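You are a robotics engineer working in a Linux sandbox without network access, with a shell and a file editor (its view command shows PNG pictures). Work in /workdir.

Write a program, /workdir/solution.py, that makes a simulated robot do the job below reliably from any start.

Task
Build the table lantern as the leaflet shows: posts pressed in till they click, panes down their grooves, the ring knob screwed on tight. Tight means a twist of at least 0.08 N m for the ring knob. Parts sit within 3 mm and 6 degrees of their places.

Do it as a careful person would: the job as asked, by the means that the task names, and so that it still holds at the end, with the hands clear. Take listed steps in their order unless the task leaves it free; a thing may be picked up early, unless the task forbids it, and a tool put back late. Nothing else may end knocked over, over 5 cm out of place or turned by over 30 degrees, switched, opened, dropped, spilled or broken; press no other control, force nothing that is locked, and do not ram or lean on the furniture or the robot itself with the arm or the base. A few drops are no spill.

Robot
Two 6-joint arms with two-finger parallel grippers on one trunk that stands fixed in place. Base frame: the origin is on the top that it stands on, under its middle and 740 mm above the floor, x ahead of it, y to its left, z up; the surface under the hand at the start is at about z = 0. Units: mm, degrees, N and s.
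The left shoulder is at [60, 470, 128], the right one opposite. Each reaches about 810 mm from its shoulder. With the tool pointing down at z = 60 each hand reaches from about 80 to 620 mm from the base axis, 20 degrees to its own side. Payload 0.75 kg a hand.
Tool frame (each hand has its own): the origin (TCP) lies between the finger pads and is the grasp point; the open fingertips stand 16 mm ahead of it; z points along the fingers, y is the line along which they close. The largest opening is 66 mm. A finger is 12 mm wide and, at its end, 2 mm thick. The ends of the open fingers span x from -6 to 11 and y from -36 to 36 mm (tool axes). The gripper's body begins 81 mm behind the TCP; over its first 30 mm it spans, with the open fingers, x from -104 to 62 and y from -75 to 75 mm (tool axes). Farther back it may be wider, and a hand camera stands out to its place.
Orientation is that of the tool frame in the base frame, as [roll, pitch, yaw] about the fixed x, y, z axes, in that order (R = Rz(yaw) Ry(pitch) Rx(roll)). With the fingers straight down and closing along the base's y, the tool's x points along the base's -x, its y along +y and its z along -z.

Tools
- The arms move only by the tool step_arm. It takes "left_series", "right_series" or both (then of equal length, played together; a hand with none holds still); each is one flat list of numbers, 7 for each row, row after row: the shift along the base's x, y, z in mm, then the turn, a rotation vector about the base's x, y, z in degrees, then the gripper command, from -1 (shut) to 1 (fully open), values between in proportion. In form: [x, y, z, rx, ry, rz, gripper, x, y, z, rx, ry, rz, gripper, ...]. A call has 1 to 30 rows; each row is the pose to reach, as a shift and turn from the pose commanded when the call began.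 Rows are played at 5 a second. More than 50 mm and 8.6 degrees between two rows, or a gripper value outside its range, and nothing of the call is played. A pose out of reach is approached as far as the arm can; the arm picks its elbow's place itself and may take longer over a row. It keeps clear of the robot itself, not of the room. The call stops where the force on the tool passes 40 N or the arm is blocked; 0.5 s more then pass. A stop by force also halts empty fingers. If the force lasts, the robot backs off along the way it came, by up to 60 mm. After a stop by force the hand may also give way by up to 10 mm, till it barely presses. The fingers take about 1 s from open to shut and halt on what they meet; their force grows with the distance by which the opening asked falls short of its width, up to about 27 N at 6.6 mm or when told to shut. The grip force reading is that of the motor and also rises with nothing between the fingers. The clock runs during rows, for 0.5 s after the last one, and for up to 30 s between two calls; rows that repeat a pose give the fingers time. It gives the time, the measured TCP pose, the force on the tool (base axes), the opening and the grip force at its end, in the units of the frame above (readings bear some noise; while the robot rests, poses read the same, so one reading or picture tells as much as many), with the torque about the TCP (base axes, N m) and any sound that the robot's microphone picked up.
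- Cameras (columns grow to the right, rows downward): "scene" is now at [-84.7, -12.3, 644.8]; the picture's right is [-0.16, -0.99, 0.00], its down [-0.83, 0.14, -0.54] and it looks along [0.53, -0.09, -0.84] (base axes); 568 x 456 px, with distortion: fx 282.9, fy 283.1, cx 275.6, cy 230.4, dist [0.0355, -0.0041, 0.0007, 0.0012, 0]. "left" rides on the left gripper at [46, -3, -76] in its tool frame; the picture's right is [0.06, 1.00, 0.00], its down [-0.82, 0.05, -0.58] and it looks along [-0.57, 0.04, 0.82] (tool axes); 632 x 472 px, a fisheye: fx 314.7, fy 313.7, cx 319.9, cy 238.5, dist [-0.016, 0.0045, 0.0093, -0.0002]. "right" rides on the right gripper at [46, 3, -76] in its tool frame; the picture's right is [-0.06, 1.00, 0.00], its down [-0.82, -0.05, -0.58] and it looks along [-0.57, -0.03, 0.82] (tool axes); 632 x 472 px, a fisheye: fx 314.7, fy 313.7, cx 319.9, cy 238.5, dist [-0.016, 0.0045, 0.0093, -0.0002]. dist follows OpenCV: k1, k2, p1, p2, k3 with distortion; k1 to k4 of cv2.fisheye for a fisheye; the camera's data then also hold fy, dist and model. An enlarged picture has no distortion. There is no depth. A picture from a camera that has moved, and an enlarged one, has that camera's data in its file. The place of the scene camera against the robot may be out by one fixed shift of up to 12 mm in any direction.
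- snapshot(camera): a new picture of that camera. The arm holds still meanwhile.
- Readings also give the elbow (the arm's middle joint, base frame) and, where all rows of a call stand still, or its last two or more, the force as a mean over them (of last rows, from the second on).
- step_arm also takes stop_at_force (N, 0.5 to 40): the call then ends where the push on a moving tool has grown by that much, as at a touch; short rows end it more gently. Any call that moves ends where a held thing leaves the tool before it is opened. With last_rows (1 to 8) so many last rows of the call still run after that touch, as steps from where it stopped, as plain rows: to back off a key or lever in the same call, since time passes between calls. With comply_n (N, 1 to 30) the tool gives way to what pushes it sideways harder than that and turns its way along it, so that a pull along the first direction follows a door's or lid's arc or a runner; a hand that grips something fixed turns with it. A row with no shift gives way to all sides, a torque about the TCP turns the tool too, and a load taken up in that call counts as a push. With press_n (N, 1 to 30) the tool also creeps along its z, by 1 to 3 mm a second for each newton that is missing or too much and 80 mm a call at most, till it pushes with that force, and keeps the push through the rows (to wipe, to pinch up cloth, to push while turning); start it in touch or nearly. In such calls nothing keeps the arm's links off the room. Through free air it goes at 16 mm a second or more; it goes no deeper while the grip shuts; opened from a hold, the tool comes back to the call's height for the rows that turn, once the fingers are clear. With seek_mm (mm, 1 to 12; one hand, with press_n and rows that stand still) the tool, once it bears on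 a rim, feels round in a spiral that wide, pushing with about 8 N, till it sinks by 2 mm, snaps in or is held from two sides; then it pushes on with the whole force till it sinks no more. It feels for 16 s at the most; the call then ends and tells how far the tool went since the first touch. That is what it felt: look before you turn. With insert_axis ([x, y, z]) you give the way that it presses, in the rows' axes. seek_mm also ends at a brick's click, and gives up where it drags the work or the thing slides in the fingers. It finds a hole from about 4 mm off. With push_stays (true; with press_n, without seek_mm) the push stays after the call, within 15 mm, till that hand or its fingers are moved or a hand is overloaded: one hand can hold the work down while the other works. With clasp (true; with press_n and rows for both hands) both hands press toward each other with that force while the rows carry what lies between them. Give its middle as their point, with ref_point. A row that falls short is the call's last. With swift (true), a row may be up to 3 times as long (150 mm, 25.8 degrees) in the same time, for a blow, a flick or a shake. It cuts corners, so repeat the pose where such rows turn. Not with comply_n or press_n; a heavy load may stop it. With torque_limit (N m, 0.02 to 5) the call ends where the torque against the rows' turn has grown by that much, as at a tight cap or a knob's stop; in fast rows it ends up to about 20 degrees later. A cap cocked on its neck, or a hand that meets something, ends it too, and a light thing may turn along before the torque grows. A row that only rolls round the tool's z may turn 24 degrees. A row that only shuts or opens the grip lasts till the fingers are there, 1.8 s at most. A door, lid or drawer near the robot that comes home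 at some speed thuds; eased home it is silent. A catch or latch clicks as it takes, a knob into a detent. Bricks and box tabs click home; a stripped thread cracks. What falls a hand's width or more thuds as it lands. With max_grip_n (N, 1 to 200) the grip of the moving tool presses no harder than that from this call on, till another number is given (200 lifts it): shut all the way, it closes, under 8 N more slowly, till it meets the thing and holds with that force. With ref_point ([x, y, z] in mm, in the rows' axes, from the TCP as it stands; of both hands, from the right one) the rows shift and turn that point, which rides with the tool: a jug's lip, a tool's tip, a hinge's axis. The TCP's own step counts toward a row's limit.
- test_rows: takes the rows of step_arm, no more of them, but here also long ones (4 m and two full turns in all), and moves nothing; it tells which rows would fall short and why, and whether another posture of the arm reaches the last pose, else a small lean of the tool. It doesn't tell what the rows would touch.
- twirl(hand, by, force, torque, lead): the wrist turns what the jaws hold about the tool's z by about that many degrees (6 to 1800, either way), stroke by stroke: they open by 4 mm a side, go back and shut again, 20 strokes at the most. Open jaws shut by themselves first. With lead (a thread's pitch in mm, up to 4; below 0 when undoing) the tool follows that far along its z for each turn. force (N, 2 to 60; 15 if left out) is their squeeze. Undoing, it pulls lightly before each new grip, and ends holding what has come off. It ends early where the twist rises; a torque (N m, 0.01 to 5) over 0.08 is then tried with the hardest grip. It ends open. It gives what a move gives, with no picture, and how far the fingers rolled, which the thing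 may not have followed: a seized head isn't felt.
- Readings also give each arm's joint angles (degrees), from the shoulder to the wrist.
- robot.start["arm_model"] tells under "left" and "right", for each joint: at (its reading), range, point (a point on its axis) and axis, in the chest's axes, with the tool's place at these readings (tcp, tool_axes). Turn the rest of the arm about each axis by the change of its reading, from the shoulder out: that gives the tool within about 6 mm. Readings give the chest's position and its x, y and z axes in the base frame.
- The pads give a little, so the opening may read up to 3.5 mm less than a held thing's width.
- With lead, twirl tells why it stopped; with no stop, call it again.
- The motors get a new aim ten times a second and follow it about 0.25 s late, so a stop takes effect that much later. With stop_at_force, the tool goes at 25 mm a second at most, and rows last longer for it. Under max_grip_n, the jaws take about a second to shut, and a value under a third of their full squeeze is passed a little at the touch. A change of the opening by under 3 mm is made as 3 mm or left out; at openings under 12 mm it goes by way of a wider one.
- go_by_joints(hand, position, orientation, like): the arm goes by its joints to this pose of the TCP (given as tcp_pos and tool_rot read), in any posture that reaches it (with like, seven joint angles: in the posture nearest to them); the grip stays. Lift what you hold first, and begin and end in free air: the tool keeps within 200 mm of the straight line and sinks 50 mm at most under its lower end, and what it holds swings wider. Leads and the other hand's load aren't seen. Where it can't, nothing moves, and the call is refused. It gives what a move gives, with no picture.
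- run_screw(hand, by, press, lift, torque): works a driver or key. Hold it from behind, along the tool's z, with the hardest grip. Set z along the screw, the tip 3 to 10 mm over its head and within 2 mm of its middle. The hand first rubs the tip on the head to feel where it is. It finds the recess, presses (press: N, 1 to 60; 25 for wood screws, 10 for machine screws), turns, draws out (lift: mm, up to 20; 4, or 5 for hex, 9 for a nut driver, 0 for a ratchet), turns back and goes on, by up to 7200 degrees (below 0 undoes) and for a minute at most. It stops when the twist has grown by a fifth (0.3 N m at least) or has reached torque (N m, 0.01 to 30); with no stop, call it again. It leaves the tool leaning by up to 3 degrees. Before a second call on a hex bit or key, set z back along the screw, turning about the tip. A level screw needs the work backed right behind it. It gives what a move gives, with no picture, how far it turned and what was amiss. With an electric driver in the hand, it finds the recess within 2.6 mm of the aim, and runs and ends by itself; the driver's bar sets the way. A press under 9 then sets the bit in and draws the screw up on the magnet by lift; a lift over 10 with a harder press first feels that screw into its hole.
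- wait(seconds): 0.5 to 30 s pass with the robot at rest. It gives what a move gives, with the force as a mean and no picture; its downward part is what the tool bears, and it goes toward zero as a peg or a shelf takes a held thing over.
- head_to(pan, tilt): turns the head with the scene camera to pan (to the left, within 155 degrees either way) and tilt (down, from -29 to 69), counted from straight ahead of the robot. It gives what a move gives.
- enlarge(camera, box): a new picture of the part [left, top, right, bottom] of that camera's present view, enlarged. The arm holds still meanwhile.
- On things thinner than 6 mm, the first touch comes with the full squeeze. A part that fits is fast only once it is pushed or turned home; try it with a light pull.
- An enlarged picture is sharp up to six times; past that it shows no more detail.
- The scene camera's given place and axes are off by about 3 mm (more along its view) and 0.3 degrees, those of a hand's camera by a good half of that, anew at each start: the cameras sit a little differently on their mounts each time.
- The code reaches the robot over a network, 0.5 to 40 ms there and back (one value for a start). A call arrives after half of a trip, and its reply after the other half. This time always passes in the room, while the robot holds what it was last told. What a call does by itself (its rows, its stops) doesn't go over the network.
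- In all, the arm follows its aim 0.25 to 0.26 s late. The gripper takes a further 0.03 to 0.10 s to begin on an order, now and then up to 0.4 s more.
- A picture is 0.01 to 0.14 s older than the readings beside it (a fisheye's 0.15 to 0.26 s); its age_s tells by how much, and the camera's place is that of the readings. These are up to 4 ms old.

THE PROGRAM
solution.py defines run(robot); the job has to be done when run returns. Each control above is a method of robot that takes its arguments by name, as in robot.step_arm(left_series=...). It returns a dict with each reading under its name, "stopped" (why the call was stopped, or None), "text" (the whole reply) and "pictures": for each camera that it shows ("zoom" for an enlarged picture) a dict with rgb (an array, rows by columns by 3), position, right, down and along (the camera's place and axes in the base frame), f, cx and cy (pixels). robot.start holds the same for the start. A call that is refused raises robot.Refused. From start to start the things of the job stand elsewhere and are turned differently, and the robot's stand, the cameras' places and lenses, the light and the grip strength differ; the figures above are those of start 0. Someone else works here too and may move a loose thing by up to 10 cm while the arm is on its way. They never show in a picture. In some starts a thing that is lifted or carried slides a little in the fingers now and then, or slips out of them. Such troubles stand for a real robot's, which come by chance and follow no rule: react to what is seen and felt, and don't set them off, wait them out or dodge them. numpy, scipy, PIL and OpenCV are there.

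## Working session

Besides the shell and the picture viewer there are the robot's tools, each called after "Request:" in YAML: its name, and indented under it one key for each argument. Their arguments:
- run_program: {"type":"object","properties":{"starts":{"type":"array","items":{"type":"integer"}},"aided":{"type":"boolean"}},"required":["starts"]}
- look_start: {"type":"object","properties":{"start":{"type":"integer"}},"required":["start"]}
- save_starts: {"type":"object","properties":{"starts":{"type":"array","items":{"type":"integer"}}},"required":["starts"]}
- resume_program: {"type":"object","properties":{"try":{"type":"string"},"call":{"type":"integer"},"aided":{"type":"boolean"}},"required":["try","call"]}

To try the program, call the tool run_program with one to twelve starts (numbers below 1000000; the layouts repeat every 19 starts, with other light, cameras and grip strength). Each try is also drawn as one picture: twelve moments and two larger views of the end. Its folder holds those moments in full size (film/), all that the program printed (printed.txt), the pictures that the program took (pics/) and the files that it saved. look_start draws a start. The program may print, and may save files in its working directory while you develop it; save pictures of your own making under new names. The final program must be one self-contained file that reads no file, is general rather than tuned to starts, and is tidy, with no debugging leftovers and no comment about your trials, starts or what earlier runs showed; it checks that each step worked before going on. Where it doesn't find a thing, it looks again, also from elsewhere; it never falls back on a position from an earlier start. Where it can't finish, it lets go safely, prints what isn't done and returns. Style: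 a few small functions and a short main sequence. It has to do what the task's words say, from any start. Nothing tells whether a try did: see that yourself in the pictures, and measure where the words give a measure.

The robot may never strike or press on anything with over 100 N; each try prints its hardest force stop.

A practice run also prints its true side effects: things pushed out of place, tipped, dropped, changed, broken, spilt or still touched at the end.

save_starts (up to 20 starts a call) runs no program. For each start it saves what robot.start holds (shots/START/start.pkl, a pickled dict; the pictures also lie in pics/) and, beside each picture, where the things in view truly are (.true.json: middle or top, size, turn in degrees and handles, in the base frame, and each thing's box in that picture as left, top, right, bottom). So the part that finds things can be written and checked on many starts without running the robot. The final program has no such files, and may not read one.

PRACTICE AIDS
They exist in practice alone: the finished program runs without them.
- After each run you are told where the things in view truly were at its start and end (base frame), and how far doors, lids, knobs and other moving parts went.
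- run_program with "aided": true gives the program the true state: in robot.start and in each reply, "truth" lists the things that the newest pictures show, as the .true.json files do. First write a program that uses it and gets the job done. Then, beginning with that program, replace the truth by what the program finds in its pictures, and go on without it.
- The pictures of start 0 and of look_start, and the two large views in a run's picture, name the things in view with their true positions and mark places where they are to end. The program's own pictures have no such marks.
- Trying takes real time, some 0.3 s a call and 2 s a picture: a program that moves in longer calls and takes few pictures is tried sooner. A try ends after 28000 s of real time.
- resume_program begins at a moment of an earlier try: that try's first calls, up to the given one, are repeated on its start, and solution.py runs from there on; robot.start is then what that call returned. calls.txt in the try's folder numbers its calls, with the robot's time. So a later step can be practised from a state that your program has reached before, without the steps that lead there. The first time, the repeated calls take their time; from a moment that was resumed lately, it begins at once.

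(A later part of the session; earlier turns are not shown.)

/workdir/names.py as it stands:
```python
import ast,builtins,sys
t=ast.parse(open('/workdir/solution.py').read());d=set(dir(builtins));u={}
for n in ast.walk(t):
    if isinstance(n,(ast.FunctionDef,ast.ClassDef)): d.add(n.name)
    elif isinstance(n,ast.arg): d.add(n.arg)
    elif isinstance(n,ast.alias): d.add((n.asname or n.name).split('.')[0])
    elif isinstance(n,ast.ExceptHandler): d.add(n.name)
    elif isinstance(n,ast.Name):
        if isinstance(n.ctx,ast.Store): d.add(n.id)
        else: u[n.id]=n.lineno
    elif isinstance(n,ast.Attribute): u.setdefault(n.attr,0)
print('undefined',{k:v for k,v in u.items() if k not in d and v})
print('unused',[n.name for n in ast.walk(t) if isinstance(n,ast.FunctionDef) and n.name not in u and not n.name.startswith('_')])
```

```bash
cd /workdir && cat src/d_kin.py src/e_world.py src/f_arm.py
```

```text
# ---------------------------------------------------------------- kinematics

def spins(axis, degrees):
    """Turns about the y (1) or z (2) axis by each of the angles."""
    c, s = np.cos(np.radians(degrees)), np.sin(np.radians(degrees))
    i, j = (axis + 1) % 3, (axis + 2) % 3
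    T = np.tile(np.eye(4), (*np.shape(degrees), 1, 1))
    T[..., i, i], T[..., j, j], T[..., j, i], T[..., i, j] = c, c, s, -s
    return T


class Linkage:
    """One arm's joints: waist, shoulder, elbow, forearm roll, wrist pitch and wrist roll."""
    AXES = 2, 1, 1, 2, 1, 2
    USED = [0, 1, 3, 4, 5, 6]

    def __init__(self, model, chest):
        shoulder, elbow, wrist = np.array(model['point'])[[1, 3, 5]]
        mirror = model['axis'][0][2]
        self.signs = np.array([mirror, 1, 1, mirror, 1, mirror])
        self.shoulder = shoulder + chest
        self.upper, self.fore, self.hand = norm(elbow - shoulder), norm(wrist - elbow), norm(model['tcp'] - wrist)
        ahead = (elbow - shoulder) @ np.cross(model['axis'][1], [0, 0, 1])
        self.crank = np.degrees(np.arctan2(ahead, (elbow - shoulder)[2])) - model['at'][1]
        self.low, self.high = np.array(model['range'])[self.USED].T
        self.links = [shift(*self.shoulder), np.eye(4), shift(*(turn(y=self.crank) @ shift(z=self.upper))[:3, 3]),
                      shift(z=self.fore), np.eye(4), np.eye(4)]

    def frames(self, q):
        """The frame after each joint, and the tool's, for one set of angles or many."""
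        T, frames = np.eye(4), []
        for link, axis, angle in zip(self.links, self.AXES, np.moveaxis(q, -1, 0)):
            T = T @ link @ spins(axis, angle)
            frames.append(T)
        return frames + [T @ shift(z=self.hand)]

    def tool(self, q):
        return self.frames(q)[-1]

    def angles(self, T):
        """The angles for one tool pose or many; nan where the arm is too short."""
        x, y, z = np.moveaxis(T[..., :3, 3] - self.hand * T[..., :3, 2] - self.shoulder, -1, 0)
        cosine = (x * x + y * y + z * z - self.upper ** 2 - self.fore ** 2) / (2 * self.upper * self.fore)
        bend = np.arccos(np.where(np.abs(cosine) < 1, cosine, np.nan))
        lean = np.arctan2(np.hypot(x, y), z) - np.arctan2(self.fore * np.sin(bend), self.upper + self.fore * cosine)
        waist, lean, bend = np.degrees([np.arctan2(y, x), lean, bend])
        W = spins(1, -lean - bend) @ spins(2, -waist) @ T
        wrist = np.degrees([np.arctan2(W[..., 1, 2], W[..., 0, 2]), np.arccos(W[..., 2, 2].clip(-1, 1)),
                            np.arctan2(W[..., 2, 1], -W[..., 2, 0])])
        return np.stack([waist, lean - self.crank, bend + self.crank, *wrist], -1)

    def loads(self, q):
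        """A measure of the arm's own weight on each joint."""
        *frames, tool = self.frames(q)
        masses = (2, frames[2][:3, 3], 0.4), (3, frames[3][:3, 3], 0.5), (6, apply(tool, [0, 0, -110]), 0.9)
        return np.array([sum(m * np.cross(F[:3, axis], F[:3, 3] - p)[2] for link, p, m in masses if j < link) / 500
                         for j, (F, axis) in enumerate(zip(frames, self.AXES))])

    def slopes(self, q):
        """The tool's twist, in its own frame, for one degree of each joint."""
        *frames, tool = self.frames(q)
        return np.array([carry(inv(tool) @ F)[:, 3 + axis] for F, axis in zip(frames, self.AXES)]).T



# ---------------------------------------------------------------- what is known of all poses

class Node:
    """A frame that rides on a parent frame. The belief holds the covariance of its error."""

    def __init__(self, belief, parent, local, cov):
        self.belief, self.parent, self.local = belief, parent, local
        self.at = slice(len(belief.cov), len(belief.cov) + len(cov))
        belief.cov = block_diag(belief.cov, cov)
        belief.nodes.append(self)

    @property
    def pose(self):
        return self.local if self.parent is None else self.parent.pose @ self.local

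    def own_slopes(self):
        return np.eye(6)

    def slopes(self):
        """This frame's twist for a change of each of the belief's unknowns."""
        J = np.zeros((6, len(self.belief.cov))) if self.parent is None else carry(inv(self.local)) @ self.parent.slopes()
        J[:, self.at] = self.own_slopes()
        return J

    def correct(self, step):
        self.local = self.local @ pose_of(step)

    def doubt(self, cov):
        self.belief.cov[self.at, self.at] += cov

    def put(self, parent, local, cov):
        """Forgets what was known of this frame."""
        self.parent, self.local = parent, local
        self.belief.cov[self.at] = self.belief.cov[:, self.at] = 0
        self.doubt(cov)

    def attach(self, parent):
        """Lets it ride on another frame from where it is now."""
        A = np.eye(len(self.belief.cov))
        self.local, A[self.at] = self.belief.relate(parent, self)
        self.parent, self.belief.cov = parent, A @ self.belief.cov @ A.T


class Joints(Node):
    """An arm's linkage, whose true angles differ from the readings by errors that depend on the posture."""

    def __init__(self, belief, linkage):
        spreads = np.repeat([1.3, 0.4, 0.4, 0.6], 6)
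        super().__init__(belief, None, np.eye(4), np.diag(spreads ** 2))
        self.linkage, self.errors, self.reading, self.q = linkage, np.zeros(len(spreads)), None, None

    def terms(self, q):
        terms = np.ones(6), np.sin(np.radians(q)), np.cos(np.radians(q)), self.linkage.loads(q)
        return np.hstack([np.diag(t) for t in terms])

    def reading_at(self, q):
        return q - self.terms(q - self.q + self.reading) @ self.errors

    def own_slopes(self):
        return self.linkage.slopes(self.q) @ self.terms(self.reading)

    def correct(self, step=0.0):
        self.errors = self.errors + step
        self.q = self.reading + self.terms(self.reading) @ self.errors
        self.local = self.linkage.tool(self.q)


class Belief:
    """A Kalman filter over the poses of the arms, the cameras and the things."""

    def __init__(self):
        self.nodes, self.cov = [], np.zeros((0, 0))

    def things(self):
        return [node for node in self.nodes if isinstance(node, Thing)]

    def relate(self, a, b):
        """The pose of b on a (None: the base frame), and its slopes."""
        if a is None:
            return b.pose, b.slopes()
        T = inv(a.pose) @ b.pose
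        return T, b.slopes() - carry(inv(T)) @ a.slopes()

    def error(self, a, b):
        """The covariance of b's pose on a."""
        J = self.relate(a, b)[1]
        return J @ self.cov @ J.T

    def learn(self, a, b, measured, sureness):
        """Takes in a measured pose of b on a, with its inverse covariance."""
        total = np.zeros(len(self.cov))
        for _ in range(3):
            T, J = self.relate(a, b)
            gain = self.cov @ J.T @ np.linalg.solve(np.eye(6) + sureness @ J @ self.cov @ J.T, sureness)
            step = gain @ (twist_of(inv(T) @ measured) + J @ total) - total
            total += step
            for node in self.nodes:
                node.correct(step[node.at])
        cov = self.cov - gain @ J @ self.cov
        self.cov = (cov + cov.T) / 2


class Thing(Node):
    def __init__(self, belief, name, shape, parent=None, local=np.eye(4), cov=np.zeros((6, 6))):
        super().__init__(belief, parent, local, cov)
        self.name, self.shape = name, shape

    def family(self):
        """Itself and the things that ride on it."""
        return [self] + [t for child in self.belief.things() if child.parent is self for t in child.family()]

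    def slack(self):
        """The covariance of the twist by which it may have moved unseen."""
        return spread(1, 1)

    def whole(self):
        """Its shape with all that rides on it."""
        S = Shape()
        for thing in self.family():
            S.add(thing.shape, inv(self.pose) @ thing.pose)
        return S


def camera_pose(picture):
    T = shift(*picture['position'])
    T[:3, :3] = Rotation.from_matrix(np.array([picture[k] for k in ('right', 'down', 'along')]).T).as_matrix()
    return T


def stitched(tiles, f):
    """One picture of focal length f, put together from enlarged pictures of one camera."""
    starts = [-np.array([t['cx'], t['cy']]) * f / t['f'] for t in tiles]
    low = np.min(starts, 0)
    size = np.max([s + np.multiply(t['rgb'].shape[1::-1], f / t['f']) for s, t in zip(starts, tiles)], 0) - low
    rgb = np.zeros((int(size[1]), int(size[0]), 3), np.uint8)
    for start, t in zip(starts, tiles):
        move = np.c_[np.eye(2) * f / t['f'], start - low]
        cv2.warpAffine(t['rgb'], move, rgb.shape[1::-1], rgb, borderMode=cv2.BORDER_TRANSPARENT)
    return dict(rgb=rgb, f=f, cx=-low[0], cy=-low[1])


FOUND = 0.5     # the share of a thing's edges that a picture must show


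class Camera(Node):
    def __init__(self, belief, robot, name, parent, local, cov):
        super().__init__(belief, parent, local, cov)
        self.robot, self.name, self.data = robot, name, robot.start['pictures'][name]

    def view(self, points, f=0):
        """An enlarged picture of these points (None if they are out of sight), of focal length f if one is given."""
        p, size = apply(inv(self.pose), points), self.data['rgb'].shape[1::-1]
        off = np.hypot(p[:, 0], p[:, 1]) + 1e-9
        angle = np.arctan2(off, p[:, 2])
        radius = self.data['f'] * (angle if self.parent else np.tan(angle))
        pixels = (p[:, :2] * (radius / off)[:, None] + [self.data['cx'], self.data['cy']])[angle < 0.95]
        low, high = np.clip([pixels.min(0, initial=1e4), pixels.max(0, initial=0)], 0, size)
        if min(high - low) < 8:
            return None
        counts = np.ceil((high - low) / size * f / self.data['f']).clip(1).astype(int)
        boxes = [np.clip(low + (high - low) * np.add(cell, [[0], [1]]) / counts + [[-8], [8]], 0, size)
                 for cell in np.ndindex(*counts)]
        tiles = [self.robot.enlarge(camera=self.name, box=box.astype(int).ravel().tolist())['pictures']['zoom']
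                 for box in boxes]
        if self.parent:
            self.parent.track(camera_pose(tiles[0]) @ inv(self.parent.mount), self.parent.joints.reading)
        return View(stitched(tiles, f) if f else tiles[0], self.pose)

    def others(self, thing):
        return [(t.shape, t.pose) for t in self.belief.things() if t not in thing.family()]

    def see(self, view, thing):
        """Fits the thing, with what rides on it, to the view and learns from that; tells whether it was found."""
        view.pose, shape = self.pose, thing.whole()
        cov = 3 * self.belief.error(self, thing) + spread(0.3, 0.2)
        found = fit(view, shape, thing.pose, cov, self.others(thing))
        if 0 < found.score < 0.75:
            moved = fit(view, shape, thing.pose, cov + thing.slack(), self.others(thing))
            if moved.score > max(found.score + 0.12, FOUND + 0.05):
                thing.doubt(thing.slack())
                found = moved
        return self.learn(thing, found)

    def learn(self, thing, found):
        if found.score >= FOUND:
            self.belief.learn(self, thing, inv(self.pose) @ found.pose, found.sureness / 12)
        return found.score >= FOUND

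    def discover(self, view, part):
        """Searches the whole view for a part that rests on the table; tells whether it was found."""
        view.pose = self.pose
        rest, found = search(view, part.whole(), part.kind.rests, self.others(part))
        if found.score < part.kind.likeness:
            return False
        part.put(None, rest, turned(rest, spread([10, 10, 0.2], [0.1, 0.1, 6])))
        return self.learn(part, found)

    def look(self, *things):
        """Looks at the things in one picture; tells for each whether it was found."""
        points = []
        for thing in things:
            unsure = 2.5 * np.sqrt(np.diag(self.belief.error(self, thing))[:3]) + 6
            points += [apply(thing.pose, thing.whole().points[::8] + unsure * corner)
                       for corner in itertools.product((-1, 1), repeat=3)]
        view = self.view(np.vstack(points))
        return [view is not None and self.see(view, thing) for thing in things]


# ---------------------------------------------------------------- moving an arm

PLAY = np.array([0.35, 0.17, 0.43, 0.08, 0.08, 0.26])   # degrees by which each moving joint trails its aim,
DRAG = np.array([0, 0.38, 0, 0, 0, 0])                  # more of that for each unit of load,
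SAG = np.array([0, 0.82, 0.53, 0.5, 0.5, 0])            # and degrees by which it gives way to that load
SWAY = spread(1.2, 0.3)                                 # the tool's error beyond the joints' errors
PER_DEGREE = np.array([8, 9, 6, 3, 3.5, 1.5])           # mm that the hand travels for a degree of each joint
STIFFNESS = np.array([3.8, 3.8, 3.2, 1.7, 1.7, 1.7])    # N m for each degree that a joint is short of its aim
SHOULDER, ROLL = np.eye(6)[[1, 5]]


class Hand(Thing):
    """One arm's tool frame, with its camera, and the moves that make up for the joints' friction."""

    def __init__(self, belief, robot, side):
        self.robot, self.linkage = robot, Linkage(robot.start['arm_model'][side], np.array([0, 0, 128.0]))
        self.joints = Joints(belief, self.linkage)
        super().__init__(belief, side, None, self.joints, np.eye(4), SWAY)
        self.heard = ''
        self.note(robot.start)
        self.mount = inv(self.read) @ camera_pose(robot.start['pictures'][side])
        self.camera = Camera(belief, robot, side, self, self.mount, spread(1.7, 0.2))
        self.opening, self.other = 66.0, None
        self.lose_aim()

    @property
    def q(self):
        return self.joints.q

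    @property
    def load(self):
        return next((thing for thing in self.belief.things() if thing.parent is self), None)

    def lose_aim(self):
        """For when the robot has changed the commanded pose by itself."""
        self.bias = np.zeros(6)
        self.aim, self.aim_known = self.aim_for(self.joints.reading, 0), False

    def aim_for(self, reading, way):
        """What to command so that joints that move this way (1 or -1) come to rest at these readings."""
        load = self.linkage.loads(reading)
        return reading + self.bias - SAG * load + way * (PLAY + DRAG * np.abs(load))

    def find_aim(self):
        """In free air: commands the present pose outright, so that later rows start from a known pose."""
        if not self.aim_known:
            self.lose_aim()
            T = self.linkage.tool(self.aim)
            turned = Rotation.from_matrix(T[:3, :3]).as_euler('xyz', degrees=True)
            with contextlib.suppress(self.robot.Refused):
                self.note(self.robot.go_by_joints(hand=self.name, position=T[:3, 3].tolist(), orientation=turned.tolist(),
                                                  like=self.reply[self.name + '_joint angles']))
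                self.aim_known = True

    def note(self, reply):
        """Takes in the readings of a reply."""
        self.reply, self.gap = reply, reply[self.name + '_finger_gap']
        self.shape = hand_shape(round(self.gap, 1))
        self.heard += reply.get('text', '').partition('heard:')[2].partition('\n')[0]
        read = shift(*reply[self.name + '_tcp_pos'])
        read[:3, :3] = Rotation.from_euler('xyz', reply[self.name + '_tool_rot'], degrees=True).as_matrix()
        self.track(read, np.array(reply[self.name + '_joint angles'])[Linkage.USED] * self.linkage.signs)

    def track(self, read, reading):
        """Takes in the tool's pose as the motors read it, given joint readings near it."""
        self.read = read
        J, miss = self.linkage.slopes(reading), twist_of(inv(self.linkage.tool(reading)) @ self.read)
        reading = reading + J.T @ np.linalg.solve(J @ J.T + spread(1.5, 1), miss)
        if self.joints.reading is not None:
            kept = np.exp(-norm((reading - self.joints.reading) * PER_DEGREE) / 400)
            self.local = pose_of(kept * twist_of(self.local))
            self.belief.cov[self.at] *= kept
            self.belief.cov[:, self.at] *= kept
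            self.doubt((1 - kept ** 2) * SWAY)
        self.joints.reading = reading
        self.joints.correct()

    def angles(self, T):
        return self.linkage.angles(T @ inv(self.local))

    def pose_at(self, q):
        return self.linkage.tool(q) @ self.local

    def spare(self, q):
        """Degrees left to the nearest joint limit, those of a nearly straight elbow counting less."""
        inward = self.linkage.signs[0]
        low = np.array([min(76.5 * inward, -62 * inward), -100, 20, -170, 10, -172])
        high = np.array([max(76.5 * inward, -62 * inward), 68, 145, 170, 124, 172])
        reading = q - self.q + self.joints.reading
        return np.nan_to_num(np.minimum((reading - low) * [1, 1, 0.25, 1, 1, 1], high - reading).min(-1), nan=-99)

    def follow(self, path, hold=1, free=True):
        """Plays true joint angles row by row. In free air it learns how far the arm sags from its aim."""
        at, aim, aims, used = self.joints.reading, self.aim, [], False
        for q in path:
            reading = self.joints.reading_at(q)
            moves = np.abs(reading - at) * PER_DEGREE > 0.25
            aim = np.where(moves, self.aim_for(reading, np.sign(reading - at)), aim)
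            at, used = np.where(moves, reading, at), used | moves
            aims.append(aim)
        self.play(aims + aims[-1:] * hold)
        if free and self.aim_known:
            self.bias = np.clip(self.bias + 0.4 * used * (at - self.joints.reading).clip(-1, 1), -2, 2)

    def play(self, aims):
        """Commands these joint angles, with rows in between where the steps are long."""
        steps, aims = itertools.pairwise([self.aim, *aims]), []
        for a, b in steps:
            way = twist_of(inv(self.linkage.tool(a)) @ self.linkage.tool(b))
            turning = norm(way[3:]) / (8 if (a != b)[:5].any() else 23)
            aims += list(np.linspace(a, b, int(max(norm(way[:3]) / 46, turning)) + 2)[1:])
        for first in range(0, len(aims), 30):
            start, rows = self.linkage.tool(self.aim), []
            for self.aim in aims[first:first + 30]:
                T = self.linkage.tool(self.aim)
                rows += [*(T - start)[:3, 3], *twist_of(T @ inv(start))[3:], self.opening / 33 - 1]
            try:
                self.note(self.robot.step_arm(**{self.name + '_series': [float(x) for x in rows]}))
            except self.robot.Refused as refusal:
                self.lose_aim()
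                raise Trouble(f'a move of the {self.name} arm was refused: {refusal}')
            if self.reply['stopped'] or 'out of reach' in self.reply['text']:
                self.lose_aim()
            if self.reply['stopped']:
                raise Trouble(f'the {self.name} arm was {self.reply["stopped"]}')

    def swing(self, postures):
        """Goes through the postures by the joints."""
        path = []
        for a, b in itertools.pairwise([self.q, *postures]):
            ways = np.array([self.linkage.slopes(q) @ (b - a) for q in np.linspace(a, b, 5)])
            rows = int(max(norm(ways[:, :3], axis=1).max() / 36, norm(ways[:, 3:], axis=1).max() / 6.5)) + 1
            path += [*np.linspace(a, b, rows + 1)[1:], b]
        self.follow(path, 2)

    def straight(self, start, end, pace):
        """The postures along the straight way between two tool poses, pace mm apart."""
        way = twist_of(inv(start) @ end)
        rows = int(max(norm(way[:3]), 3 * norm(way[3:])) / pace) + 1
        path = self.angles(np.array([between(start, end, (i + 1) / rows) for i in range(rows)]))
        if self.spare(path).min() < -2:
            raise Trouble(f'the {self.name} arm cannot reach')
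        return path

    def line(self, T, pace=10.0, **how):
        self.follow(self.straight(self.pose, T, pace), **how)

    def settle(self, T, point, within=0.8, tries=5):
        """In free air, takes this point of the tool frame to where it is at the pose T. The big joints
        stick and slip by millimetres, so the wrist takes out what is left sideways."""
        for _ in range(tries):
            miss, twist = apply(T, point) - apply(self.pose, point), twist_of(T @ inv(self.pose))[3:]
            if norm(miss[:2]) > 4 or abs(miss[2]) > 2 or norm(twist[:2]) > 0.9:
                self.line(T)
            elif norm(miss[:2]) > within or abs(twist[2]) > 0.5:
                J = carry(shift(*-apply(self.pose, point)) @ self.pose) @ self.linkage.slopes(self.q)
                weight = np.array([1, 1, 0.2, 0.5, 0.5, 1.2])
                step = np.linalg.lstsq(weight[:, None] * J[:, 3:], weight * np.r_[miss, twist], rcond=None)[0]
                self.follow([self.q + np.r_[0, 0, 0, step]])
            else:
                break

    def lean(self, newtons, point):
        """The change of aim with which this point of the tool frame bears down that much harder."""
        J = carry(shift(*-apply(self.pose, point)) @ self.pose) @ self.linkage.slopes(self.q)
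        return -np.degrees(J[2] * newtons / 1000) / STIFFNESS

    def grip(self, opening):
        self.opening = opening
        self.play([self.aim] * 3)

    def relax(self, extra=0.0):
        """Centres each joint's aim in its friction, so that the arm has no urge to creep."""
        self.play([self.aim_for(self.joints.reading, 0) + extra])

    def spin(self, degrees):
        """Rolls the tool about its own axis."""
        self.play([self.aim + ROLL * degrees])
```

```bash
cd /workdir && cat src/g_plan.py src/h_parts.py; cat dev/hooks.py; cat build.py; cat lg.py
```

```text
# ---------------------------------------------------------------- keeping clear

def robot_shape():
    """The table top, the camera mast and the feet of the arms."""
    S = Shape().box(2000, -500, 0).box(45, 0, 40).box((80, 30), 0, 750, -55)
    for y in (470, -470):
        S.box(95, 0, 25, 60, y).box(60, 0, 165, 60, y)
    return S


def box_points(shape):
    """Points along the edges of a shape's boxes."""
    points = []
    for middle, half in shape.boxes:
        grid = np.array(list(itertools.product(*(np.linspace(-1, 1, int(h / 12) + 2) for h in half))))
        points.append(apply(middle, grid[(np.abs(grid) == 1).sum(1) > 1] * half))
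    return np.vstack(points)


def boxes_of(placed):
    """The boxes of these pairs of a shape and its pose."""
    return [(T @ middle, half) for shape, T in placed for middle, half in shape.boxes]


def box_gaps(points, boxes):
    """Each point's distance to the nearest box."""
    least = np.full(points.shape[:-1], 1e3, np.float32)
    for middle, half in boxes:
        beyond = np.abs(apply(inv(middle).astype(np.float32), points.astype(np.float32))) - half.astype(np.float32)
        outside = np.maximum(beyond, 0)
        deepest = np.maximum(np.maximum(beyond[..., 0], beyond[..., 1]), beyond[..., 2])
        least = np.minimum(least, np.where(deepest > 0, np.sqrt(np.einsum('...i,...i', outside, outside)), deepest))
    return least


def arm_balls(hand, q, balls):
    """Centres and radii of these balls of the tool frame, followed by seven along the arm's links."""
    frames = hand.linkage.frames(q)
    shoulder, elbow, wrist = (frames[i][..., None, :3, 3] for i in (1, 2, 4))
    links = [a + np.array(shares)[:, None] * (b - a) for a, b, shares in
             ((shoulder, elbow, [0.5, 0.75, 1]), (elbow, wrist, [0.2, 0.4, 0.6, 0.8]))]
    centres = np.concatenate([apply(frames[-1] @ hand.local, balls[:, :3]), *links], -2)
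    return centres, np.r_[balls[:, 3], 35, 35, 45, 30, 30, 32, 32]


def clearance(hand, q, balls=None, ignore=()):
    """For each posture, the least distance (mm) from the arm to everything else. Without balls that stand
    for the gripper, it counts as it is now, with its load."""
    if balls is None:
        carried = [apply(t.local, box_points(t.shape)) for t in hand.family()[1:]]
        balls = np.vstack([hand_balls(hand.gap), *(np.c_[points, 0 * points[:, 0]] for points in carried)])
    centres, radii = arm_balls(hand, q, balls)
    boxes = boxes_of((t.shape, t.pose) for t in hand.belief.things() if t.parent is not hand and t not in ignore)
    gaps = [box_gaps(centres, boxes) - radii]
    far = np.r_[np.abs(balls[:, 2] + 175) > 40, [False] * 7]
    for mine, theirs, their_radii in ((far, centres[..., -7:, :], radii[-7:] - 25),
                                      (slice(None), *arm_balls(hand.other, hand.other.q, hand_balls(hand.other.gap)[::2]))):
        apart = norm(centres[..., mine, None, :] - theirs[..., None, :, :], axis=-1)
        gaps.append((apart - their_radii).min(-1) - radii[mine])
    return np.concatenate(gaps, -1).min(-1)


def travel(hand, goal):
    """Takes the arm to a posture by a way that keeps clear of everything."""
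    hand.find_aim()
    ends = np.array([hand.q, goal])
    room = clearance(hand, ends) - 1
    random = np.random.default_rng(0)
    stops = hand.q + random.random((200, 1)) * (goal - hand.q)
    stops += random.normal([0, -15, -10, 0, 0, 0], [15, 15, 20, 15, 20, 15], stops.shape) * random.random((200, 1)) * 1.5
    stops = np.vstack([ends, ends + [0, -8, 0, 0, 0, 0], stops])
    stops = np.vstack([ends, stops[2:][(hand.spare(stops[2:]) > 2) & (clearance(hand, stops[2:]) > 25)]])
    length = cdist(stops * PER_DEGREE, stops * PER_DEGREE)
    cost = length + 60

    @functools.cache
    def clear(i, j):
        q = np.linspace(stops[i], stops[j], int(length[i, j] / 12) + 2)
        needed = (room + 0.15 * cdist(q * PER_DEGREE, ends * PER_DEGREE)).min(1).clip(max=25)
        return (clearance(hand, q) >= needed).all()

    while clear.cache_info().currsize < 1500:
        before, way = dijkstra(cost, indices=1, return_predecessors=True)[1], [0]
        if before[0] < 0:
            break
        while way[-1] != 1:
            way.append(before[way[-1]])
        blocked = [(i, j) for i, j in zip(way, way[1:]) if not clear(i, j)]
        if not blocked:
            return hand.swing(stops[way[1:]])
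        for i, j in blocked:
            cost[i, j] = cost[j, i] = np.inf
    raise Trouble(f'no clear way for the {hand.name} arm')


# ---------------------------------------------------------------- how each part is taken and put in

PAD = 3.6, 0, 11    # the middle of the pads in the tool frame


def holds(point, yaws, tilts, pad=PAD):
    """Tool poses on a part that have the pads at this point of it."""
    return np.array([shift(*point) @ turn(z=yaw) @ turn(y=180 + tilt) @ shift(*np.negative(pad))
                     for yaw in yaws for tilt in tilts])


def either(first, last, step=5):
    return [side * angle for side in (1, -1) for angle in range(first, last + 1, step)]


def turns(yaws, T=np.eye(4)):
    return np.array([turn(z=yaw) @ T for yaw in yaws])


class Grip:
    """A way to hold a part: its width there, the fingers' opening and way before and after, and the tool's poses."""

    def __init__(self, width, opening, depth, *poses):
        self.width, self.opening, self.depth, self.holds = width, opening, depth, np.vstack(poses)
        self.balls = np.vstack([hand_balls(opening), hand_balls(width)])


@dataclasses.dataclass(eq=False)
class Kind:
    name: str
    shape: Shape
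    rests: list         # the poses in which it may rest on the table
    grips: tuple = ()   # it is put in with the last of them
    turns: tuple = (0,)  # the turns about its z that leave it the same
    clear: float = 0.0  # its height over its place when it first meets what takes it,
    entry: float = 0.0  # and when it has to be lined up best
    foot: float = 0.0   # the height of its leading end in its own frame
    likeness: float = 0.63  # the share of its edges that a search of the whole table must find


TILTS = range(-60, 61, 5)
SQUARELY = turns(range(0, 90, 6))
KNOB_LYING = shift(0, 5.8, 8) @ turn(x=105.5) @ shift(z=-23)    # with the middle of its ring over the origin
LEAFLET = Kind('leaflet', leaflet_shape(), turns(range(-112, -67, 2)))
POST_BOARD = Kind('post board', board_shape((100, 35), 21, 4.8), turns(range(-180, 0, 5)))
PANE_BOARD = Kind('pane board', board_shape((100, 60), 25, (2.25, 46.6)), turns(range(-180, 0, 5)))
BASE = Kind('base', base_shape(), SQUARELY, [Grip(48, 66, 30, holds((0, 0, 31), range(0, 360, 15), range(-30, 31, 10)))])
CANDLE = Kind('candle', candle_shape(), [np.eye(4), *turns(range(0, 180, 10), shift(-35, 0, 20) @ turn(y=90))],
              [Grip(40, 60, 45, holds((0, 0, 20), range(0, 360, 30), either(70, 130, 15))),
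               Grip(40, 56, 45, holds((0, 0, 52), range(0, 360, 30), range(-60, 61, 10)))], range(0, 360, 30), 10, 10)
POST = Kind('post', post_shape(), turns(range(0, 360, 6), shift(-55, 0, 8) @ turn(y=90)),
            [Grip(16, 36, 45, holds((0, 0, 45), QUARTERS, either(30, 130, 10))),
             Grip(16, 36, 65, holds((0, 0, 80), QUARTERS, TILTS))], QUARTERS, 13.5, 13.5, -14)
PANE = Kind('pane', pane_shape(), [],
            [Grip(3, 24, 50, *(turn(z=yaw) @ holds((32, 0, 80), (0,), range(0, 70, 5)) @ turn(z=roll)
                               for yaw in (0, 180) for roll in (0, 180))),
             Grip(3, 24, 50, holds((0, 0, 84), (0, 180), range(-25, 26, 5)), holds((0, 0, 101), (0, 180), either(30, 40)),
                  *(turn(z=yaw) @ holds((15, 0, 101), (0,), range(20, 50, 5)) @ turn(z=roll)
                    for yaw in (0, 180) for roll in (0, 180)))], (0, 180), 125, 114)
FRAME = Kind('top frame', frame_shape(), SQUARELY,
             [Grip(21, 42, 30, *(turn(z=a) @ holds((0, 50.5, 7.5), (0, 180), TILTS) for a in QUARTERS))], QUARTERS, 9, 9)
ROOF = Kind('roof', roof_shape(), SQUARELY, [Grip(34, 56, 40, holds((0, 0, 55), QUARTERS, TILTS))], QUARTERS, 8, 8)
KNOB = Kind('ring knob', knob_shape(), [*turns(range(0, 360, 15), KNOB_LYING), *turns(range(0, 180, 15))],
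            [Grip(32, 48, 40, *(inv(KNOB_LYING) @ holds((0, 0, 6.4), np.arange(-36, 37, 12) + yaw, range(-48, 49, 8), (3.6, 0, 12.7))
                                for yaw in (90, 270))),
             Grip(24, 42, 40, holds((0, 0, 5), 180 + np.array(either(66, 114, 8)), either(100, 150, 10), (3.6, 0, 9))),
             Grip(6, 30, 15, holds((0, 0, 29), (0, 180), (0,), (0, 0, 4.5)))], range(0, 360, 20), 9, 9, likeness=0.5)


NOWHERE = shift(z=5000)


class Part(Thing):
    """A thing of the job. Till it is found it counts as being far above the table."""

    def __init__(self, belief, kind, parent=None, local=NOWHERE, cov=spread(1, 1)):
        super().__init__(belief, kind.name, kind.shape, parent, local, cov)
        self.kind, self.hold = kind, None
        self.haunts = []    # the slots and seats, as pairs of a thing and a pose on it, into which it may have dropped
        self.started = False    # whether it is on its thread

    def leave(self, parent, local, cov):
        """Notes that it is out of the fingers, and where."""
        self.hold = None
        self.put(parent, local, cov)

    def lose(self):
        self.leave(None, NOWHERE, spread(1, 1))

    def in_fingers(self, mm, degrees):
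        """The covariance of the held part's twist for these errors in the tool frame, at the pads."""
        A = carry(inv(self.local) @ shift(*PAD))
        return A @ spread(mm, degrees) @ A.T

    def slack(self):
        if isinstance(self.parent, Hand):
            return self.in_fingers([5, 0.1, 5], [0.1, 6, 0.1])
        return turned(self.pose, spread(2.5, 2.5) if self.parent else spread([12, 12, 0.1], [0.1, 0.1, 8]))


# ---------------------------------------------------------------- choosing hands and holds

Hold = collections.namedtuple('Hold', 'hand grip pose')
Way = collections.namedtuple('Way', 'cost part holds')


def effort(hand, poses, margin=1):
    """How awkward these tool poses are, summed over the first axis; infinite where one is out of reach."""
    q = hand.angles(poses)
    spare = hand.spare(q)
    cost = 4 / (spare.clip(0) + 2) + 3 * (1 + poses[..., 2, 2]) + ((60 - q[..., 2]).clip(0) / 40) ** 2
    return np.where(spare > margin, cost + (q[..., 3] / 100) ** 2 + (q[..., 5] / 300) ** 2, np.inf).sum(0)


def crowding(room, least):
    return np.where(room > least, 8 / (np.maximum(room, least) - least + 3), np.inf)


def strain(hand, grip, poses, ignore, extra=0.0):
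    """The effort of these tool poses, and more where the hand comes near other things."""
    cost = effort(hand, poses) + extra
    easiest = np.argsort(cost)[:min(250, np.isfinite(cost).sum())]
    room = np.zeros(len(cost))
    room[easiest] = clearance(hand, hand.angles(poses[:, easiest]), grip.balls, ignore).min(0)
    return cost + crowding(room, 0.5)


def taking(grip, at):
    """The tool's poses before, at and after the grip."""
    return np.array([at @ shift(z=-grip.depth - 15), at, shift(z=40) @ at])


def leaving(kind, at):
    """The tool's poses before, at and after a part is put in."""
    return np.array([shift(z=kind.clear + 5) @ at, at, at @ shift(z=-kind.grips[-1].depth)])


@functools.cache
def passing(kind):
    """The cost of passing a part from each of its holds to each other one."""
    fingers = np.vstack([apply(grip.holds, grip.balls[:, :3]) for grip in kind.grips]).astype(np.float32)
    radii, room = kind.grips[0].balls[:, 3], []
    for grip in kind.grips:
        shape = hand_shape(grip.width, grip.opening - grip.width)
        for T in inv(grip.holds).astype(np.float32):
            room.append((shape.gaps(fingers.reshape(-1, 3) @ T[:3, :3].T + T[:3, 3]).reshape(-1, len(radii)) - radii).min(1))
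    return 6 + 2 * crowding(np.minimum(room, np.transpose(room)), 2)


def ways_to_hold(hands, part, gone=()):
    """For each hand and each hold with which the part can be put in, the easiest way to get it so."""
    options = [(grip, pose) for grip in part.kind.grips for pose in grip.holds]
    count, found = len(part.kind.grips[-1].holds), {hand: [] for hand in hands}
    for hand in hands:
        if part.hold:
            costs = np.where([hand is part.hold.hand and (pose == part.hold.pose).all() for _, pose in options], 0, np.inf)
        else:
            costs = np.concatenate([strain(hand, grip, taking(grip, part.pose @ grip.holds), [part, *gone])
                                    for grip in part.kind.grips])
        chains = [[Hold(hand, *option)] for option in options]
        for _ in range(3):
            found[hand].append([Way(cost, part, chain) for cost, chain in zip(costs, chains)][-count:])
            hand, costs = hand.other, costs[:, None] + passing(part.kind)
            chains = [chains[i] + [Hold(hand, *option)] for i, option in zip(costs.argmin(0), options)]
            costs = costs.min(0)
    return [min(ways, key=lambda way: way.cost) for hand in hands for ways in zip(*found[hand])]


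def choose(hands, parts, place):
    """The easiest way to bring one of these like parts to a place, and the place, turned as suits that way."""
    kind, best = parts[0].kind, (np.inf, None, None)
    ways = [min(ways, key=lambda way: way.cost) for ways in zip(*(ways_to_hold(hands, part) for part in parts))]
    for hand in hands:
        options = [(w, place @ T) for w in ways if w.holds[-1].hand is hand and w.cost < np.inf for T in turns(kind.turns)]
        if options:
            poses = leaving(kind, np.array([T @ w.holds[-1].pose for w, T in options]))
            costs = strain(hand, kind.grips[-1], poses, parts, [w.cost for w, _ in options])
            if costs.min() < best[0]:
                best = costs.min(), *options[costs.argmin()]
    if best[0] == np.inf:
        raise Trouble(f'no hand can bring the {kind.name} to its place')
    return best[1:]


def choose_site(hands, base, steps):
    """The pose on the table, with a clear way to it, at which the lantern is easiest to build."""
    here = shift(*base.pose[:2, 3]) @ turn(z=yaw_of(base.pose))
    sites = np.array([here] + [shift(x, y) @ turn(z=yaw_of(here) + a) for x in range(140, 400, 10)
                               for y in range(-120, 150, 10) for a in range(-45, 45, 10)])
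    boxes = boxes_of((t.shape, t.pose) for t in base.belief.things() if t is not base)[1:]
    rim = np.linspace(square(66, 12), np.roll(square(66, 12), 1, 0), 8).reshape(-1, 3)
    room = box_gaps(apply(sites, rim), boxes).min(1)
    room[0] = max(room[0], 11)
    sites, cost = sites[room > 10], 40 / room[room > 10] + 4 * (sites != here).any((1, 2))[room > 10]
    all_parts = list(dict.fromkeys(part for parts, _ in steps for part in parts))
    ways = {part: ways_to_hold(hands, part, [base, *(p for p in all_parts[:i] if p.kind is not part.kind)])
            for i, part in enumerate(all_parts)}
    for (parts, place), kept in zip(reversed(steps), np.geomspace(1500, 60, len(steps)).astype(int)):
        kind, least = parts[0].kind, np.full((len(parts), len(sites)), np.inf)
        for alike in zip(*(ways[part] for part in parts)):
            getting, (hand, _, hold) = np.array([[way.cost] for way in alike]), alike[0].holds[-1]
            if (getting < np.minimum(least, 40)).any():
                at = sites[:, None] @ place @ turns(kind.turns[:4]) @ hold
                least = np.minimum(least, getting + effort(hand, leaving(kind, at), 2.5).min(1))
        cost = cost + np.where(least.min(0) < np.inf, least.clip(max=40).mean(0), np.inf)
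        order = np.argsort(cost)[:kept]
        sites, cost = sites[order], cost[order]
        DBG.append((kind.name, least[:, order[0]], np.isfinite(cost).sum(), sites[0, :2, 3]))
    for site in sites[np.isfinite(cost)]:
        if box_gaps(apply(np.array([between(here, site, s) for s in np.linspace(0.2, 1, 12)]), rim), boxes).min() > 6:
            return site
    raise Trouble('there is no place for the lantern that the hands reach')
# ---- development hooks (never part of the final file)
import pickle as _pk, os as _os, time as _time, sys as _sys, traceback as _tb
np.set_printoptions(precision=1,suppress=True,linewidth=220)
LOG=[];CALLS=[0];_t0=_time.time();_F=[None]
def say(*a):
    if _F[0] is None: _F[0]=open('log.txt','w') if 'runs' in _os.getcwd() else _sys.stdout
    print(*a,file=_F[0],flush=True)
class _Dbg(list):
    def append(s,x): say('    dbg',*(x if isinstance(x,tuple) else [x]))
DBG=_Dbg()
class Counted:
    def __init__(s,robot): s._r=robot;s.start=robot.start;s.Refused=robot.Refused;s.truth=robot.start.get('truth');s.clock=0
    def __getattr__(s,n):
        if n.startswith('__'): raise AttributeError(n)
        f=getattr(s._r,n)
        def g(**k):
            try: r=f(**k)
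            except s.Refused as e: CALLS[0]+=1;say('   !! refused',n,e);raise
            CALLS[0]+=1
            if r.get('truth'): s.truth=r['truth']
            s.clock=r.get('clock',s.clock)
            if r.get('stopped') or 'out of reach' in r.get('text',''): say('   !!',n,r.get('stopped'),[l[:200] for l in r['text'].split('\n') if 'out of reach' in l])
            snd=[l for l in r.get('text','').split('\n') if 'heard' in l]
            if snd: say('   ~~',snd)
            return r
        return g
def _draw(view,shape,T,others,name):
    im=((view.rgb/255.)**0.7*255).astype(np.uint8)[:,:,::-1].copy()
    s=visible(view,shape,T,others,1500)
    if len(s[0]):
        d=misfit(view,s,T[None],False)[0]
        for p,e in zip(view.project(apply(T,s[0])),d): cv2.circle(im,tuple(np.rint(p).astype(int)),0 if e<1.5 else 1,(0,255,0) if e<1.5 else (0,0,255),-1)
    cv2.putText(im,name,(65,18),0,.55,(0,255,255),1)
    _os.makedirs('fits',exist_ok=True);cv2.imwrite('fits/'+name.split(' ')[0]+'.jpg',im,[1,88]);return len(s[0])
_fit=fit;_last=[]
def fit(view,shape,T,cov,others,*a):
    f=_fit(view,shape,T,cov,others,*a)
    if not a: _last.append(f.score)
    _V[:]=view,shape,others;return f
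_V=[]
_learn=Camera.learn
def learn(self,thing,f):
    if f.pose is None: say('  not found',thing.name);return False
    C=self.belief.error(self,thing);t=twist_of(inv(thing.pose)@f.pose);view,shape,others=_V;sc='/'.join('%.2f'%x for x in _last);_last.clear()
    if f.score==0: say(f'  [--- c{CALLS[0]}] {self.name}>{thing.name} hidden');return False
    n=_draw(view,shape,f.pose,others,f'{len(LOG):03d} {self.name} {thing.name} {f.score:.2f}');r=_learn(self,thing,f)
    say(f'  [{len(LOG):03d} c{CALLS[0]}] {self.name}>{thing.name} {sc or "%.2f"%f.score} n{n} d{t} chi{t@inv(C+spread(.2,.1))@t:.0f} sd{np.sqrt(np.diag(self.belief.error(self,thing)))}'+('' if r else ' NO'))
    LOG.append(0);return r
Camera.learn=learn
def _wrap(name,before=None,after=None):
    f=globals()[name]
    def g(*a,**k):
        if before: before(*a,**k)
        r=f(*a,**k)
        if after: after(r,*a,**k)
        return r
    globals()[name]=g
def _ft(h): return h.reply[h.name+'_force'],h.reply[h.name+'_ft_torque']
def _stamp(): return f'c{CALLS[0]} t{_B[0].left.robot.clock:.0f} r{_time.time()-_t0:.0f}'
_B=[None];_N=[0]
def _inst(b,parts,seat,place):
    _N[0]=1+sum(p.parent in (b.base,b.roof) and p not in parts for p in b.everything if p is not b.base);save(b,'%02d_c%d'%(_N[0],CALLS[0]));say('==',_N[0],parts[0].name,_stamp())
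_wrap('install',_inst)
_wrap('move_base',lambda b:(save(b,'00_c%d'%CALLS[0]),say('== base',_stamp())))
_wrap('choose',None,lambda r,*a:say(' way %.1f'%r[0].cost,[(h.hand.name,twist_of(h.pose).round().tolist()) for h in r[0].holds]))
_wrap('choose_site',None,lambda r,h,b,s:say(' site',twist_of(r),'from',twist_of(b.pose),_stamp()))
_wrap('grab',None,lambda r,p,H,seen:say(' grabbed gap',H[0].gap,'hold err',twist_of(inv(H[2])@inv(p.local)),'grip',H[0].reply[H[0].name+'_grip_force']))
_wrap('pick',None,lambda r,p,H:say(' lifted',H[0].gap,*_ft(H[0]),_stamp()))
_wrap('line_up',None,lambda r,h,p,s,pl,z:say(' hover',offset(p,s,pl),'q',h.q))
_wrap('enter',None,lambda r,h,p,s,pl:say(' enter',r,offset(p,s,pl),*_ft(h)))
_wrap('put_in',lambda b,h,p,s,pl:(save(b,'%02dp_c%d'%(_N[0],CALLS[0])),say(' put_in',_stamp())),lambda r,b,h,p,s,pl:say(' down',offset(p,s,pl),*_ft(h),h.gap))
_wrap('free_hands',lambda b:(save(b,'free_c%d'%CALLS[0]),say(' FREE',[(h.name,h.gap,h.pose[:3,3]) for h in b.hands if h.load],_stamp())))
_wrap('find',None,lambda r,b,*a:say(' found',*[f'{p.name[:6]}{p.pose[:3,3].round().astype(int)}' for p in b.everything if p.kind is not LEAFLET and p.parent is None]))
_wrap('search',None,lambda r,*a:r[1].score<.63 and say('   search best %.2f'%r[1].score,None if r[0] is None else r[0][:3,3]))
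_wrap('peer',None,lambda r,h,*a,**k:say(' peer',h.name,h.q))
_Ti=Trouble.__init__
def _ti(s,*a): say(' TROUBLE',*a,'c%d'%CALLS[0]);_Ti(s,*a)
Trouble.__init__=_ti
def true_pose(t):
    x,y,z=t['centre'];n=t['name']
    if 'knob' in n: return shift(x,y,z)@turn(z=t['yaw'])@turn(x=t['tilt']+.5*(t['tilt']>100))@shift(z=-23)
    if 'bees' in n and t['tilt']>80: return shift(x,y,0)@turn(z=t['yaw']+90)@shift(-35,0,20)@turn(y=90)
    dz={'cast':17,'snow':57,'bees':35,'top ':6,'corn':56,'post':10.5,'pane':12.5}.get(n[:4],37.5 if 'roof' in n else 132.5)
    T=shift(x,y,z-dz)@turn(z=t['yaw'])
    if abs(T[2,3])<1.1: T[2,3]=0
    return T
class _P(_pk.Pickler):
    def persistent_id(s,o):
        if isinstance(o,Counted): return 'robot'
        if isinstance(o,type) and globals().get(o.__name__) is o: return o.__name__
        if isinstance(o,(Kind,Grip,Shape)):
            for k,v in globals().items():
                if v is o: return k
                if isinstance(v,Kind):
                    if v.shape is o: return k+'.shape'
                    for i,g in enumerate(v.grips):
                        if g is o: return f'{k}.grips[{i}]'
def save(bench,tag):
    with open(f'state_{tag}.pkl','wb') as f: _P(f).dump((bench,CALLS[0],_N[0]))
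def load(robot,path):
    class U(_pk.Unpickler):
        def persistent_load(s,k): return robot if k=='robot' else eval(k)
    bench,CALLS[0],_N[0]=U(open(path,'rb')).load();_B[0]=bench
    for p in bench.everything: p.__dict__.setdefault('started',False)
    return bench
class Off:
    Refused=KeyError;clock=0
    def __init__(s,n): s.start=_pk.load(open(f'/workdir/shots/{n}/start.pkl','rb'))
def offline(n):
    import json
    tr=json.load(open(f'/workdir/shots/{n}/pics/000_scene.true.json'))['things'];b=Bench(Off(n))
    for p in b.parts: p.put(None,true_pose([t for t in tr if p.name in t['name']][0]),spread(1,1))
    for h in b.hands: h.joints.reading=np.array([5*h.linkage.signs[0],-35,75,0,110,0.]);h.joints.correct()
    return b
_Bi=Bench.__init__
def _bi(s,r): _B[0]=s;_Bi(s,r)
Bench.__init__=_bi
_run=run;STATE=None
def go_on(robot,path):
    import glob
    b=load(robot,glob.glob('/workdir/runs/'+path+'*')[0]);steps=[(ps,pl) for ps,pl in places(b) if ps and not any(p.parent in (b.base,b.roof) and norm(p.local[:3,3]-pl[:3,3])<9 for p in b.everything)]
    try: build(b,steps)
    except Trouble as t: print('not done')
    free_hands(b)
def run(robot):
    try: go_on(Counted(robot),STATE) if STATE else _run(Counted(robot))
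    except Exception: say(_tb.format_exc());raise
    finally: say('END',_stamp());print('END',_stamp(),'step',_N[0])
import sys,glob
s=''.join(open(f).read() for f in sorted(glob.glob('/workdir/src/*.py')) )
s=''.join(open(f).read() for f in sorted(glob.glob('/workdir/src/*.py'),key=lambda f:f.replace('b2_','b_z')))
for f in sys.argv[1:]: s+='\n\n'+open(f).read()
open('/workdir/solution.py','w').write(s)
print(len(s.splitlines()),'lines')
import runpy;runpy.run_path('/workdir/solution.py')
#!/usr/bin/env python3
"""lg.py RUN [from_step [to_step]] [-a]: compact log"""
import sys,re,glob
a=[x for x in sys.argv[1:] if x[0]!='-'];full='-a' in sys.argv;brief='-b' in sys.argv
d=a[0] if '/' in a[0] else sorted(glob.glob('/workdir/runs/*'+a[0]+'*'))[-1]
lo,hi=(list(map(int,a[1:]))+[-1,99][len(a)-1:])[:2];step=-1
for l in open(d+'/log.txt'):
    l=l.rstrip()
    m=re.match(r'== (\d+|base)',l)
    if m: step=0 if m[1]=='base' else int(m[1])
    if not lo<=step<=hi: continue
    if not full:
        m=re.match(r'  \[(\d+) c\d+\] \S+>[a-z ]+ ([\d./]+) n\d+ .*chi(\d+)',l)
        if m and 'NO' not in l and float(m[2].split('/')[-1])>(.52 if brief else .6) and int(m[3])<(60 if brief else 30): continue
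        if 'hidden' in l or l.startswith((' peer',' put_in')) or ('dbg' in l and step==0): continue
        if brief and l.startswith((' hover',' grabbed',' lifted',' down','   ~~ [\'heard: snap')) or brief and l.startswith(' enter True'): continue
        l=l.split(' sd[')[0]+(' NO' if l.endswith('NO') else '') if ' sd[' in l else l
    print(re.sub(r' +',' ',l).replace('[ ','[').replace('. ',' ')[:210])
```

```bash
cd /workdir && export OMP_NUM_THREADS=1 OPENBLAS_NUM_THREADS=1 && python3 build.py dev/hooks.py && python3 names.py; ls runs | tail -5; df -h /workdir | tail -1
```

```text
1743 lines
undefined {}
unused ['offline', 'persistent_id', 'persistent_load']
026_start5
027_start18
027_start3
027_start5
027_start9
/dev/vda        252G  3.3G   78G   4% /
```

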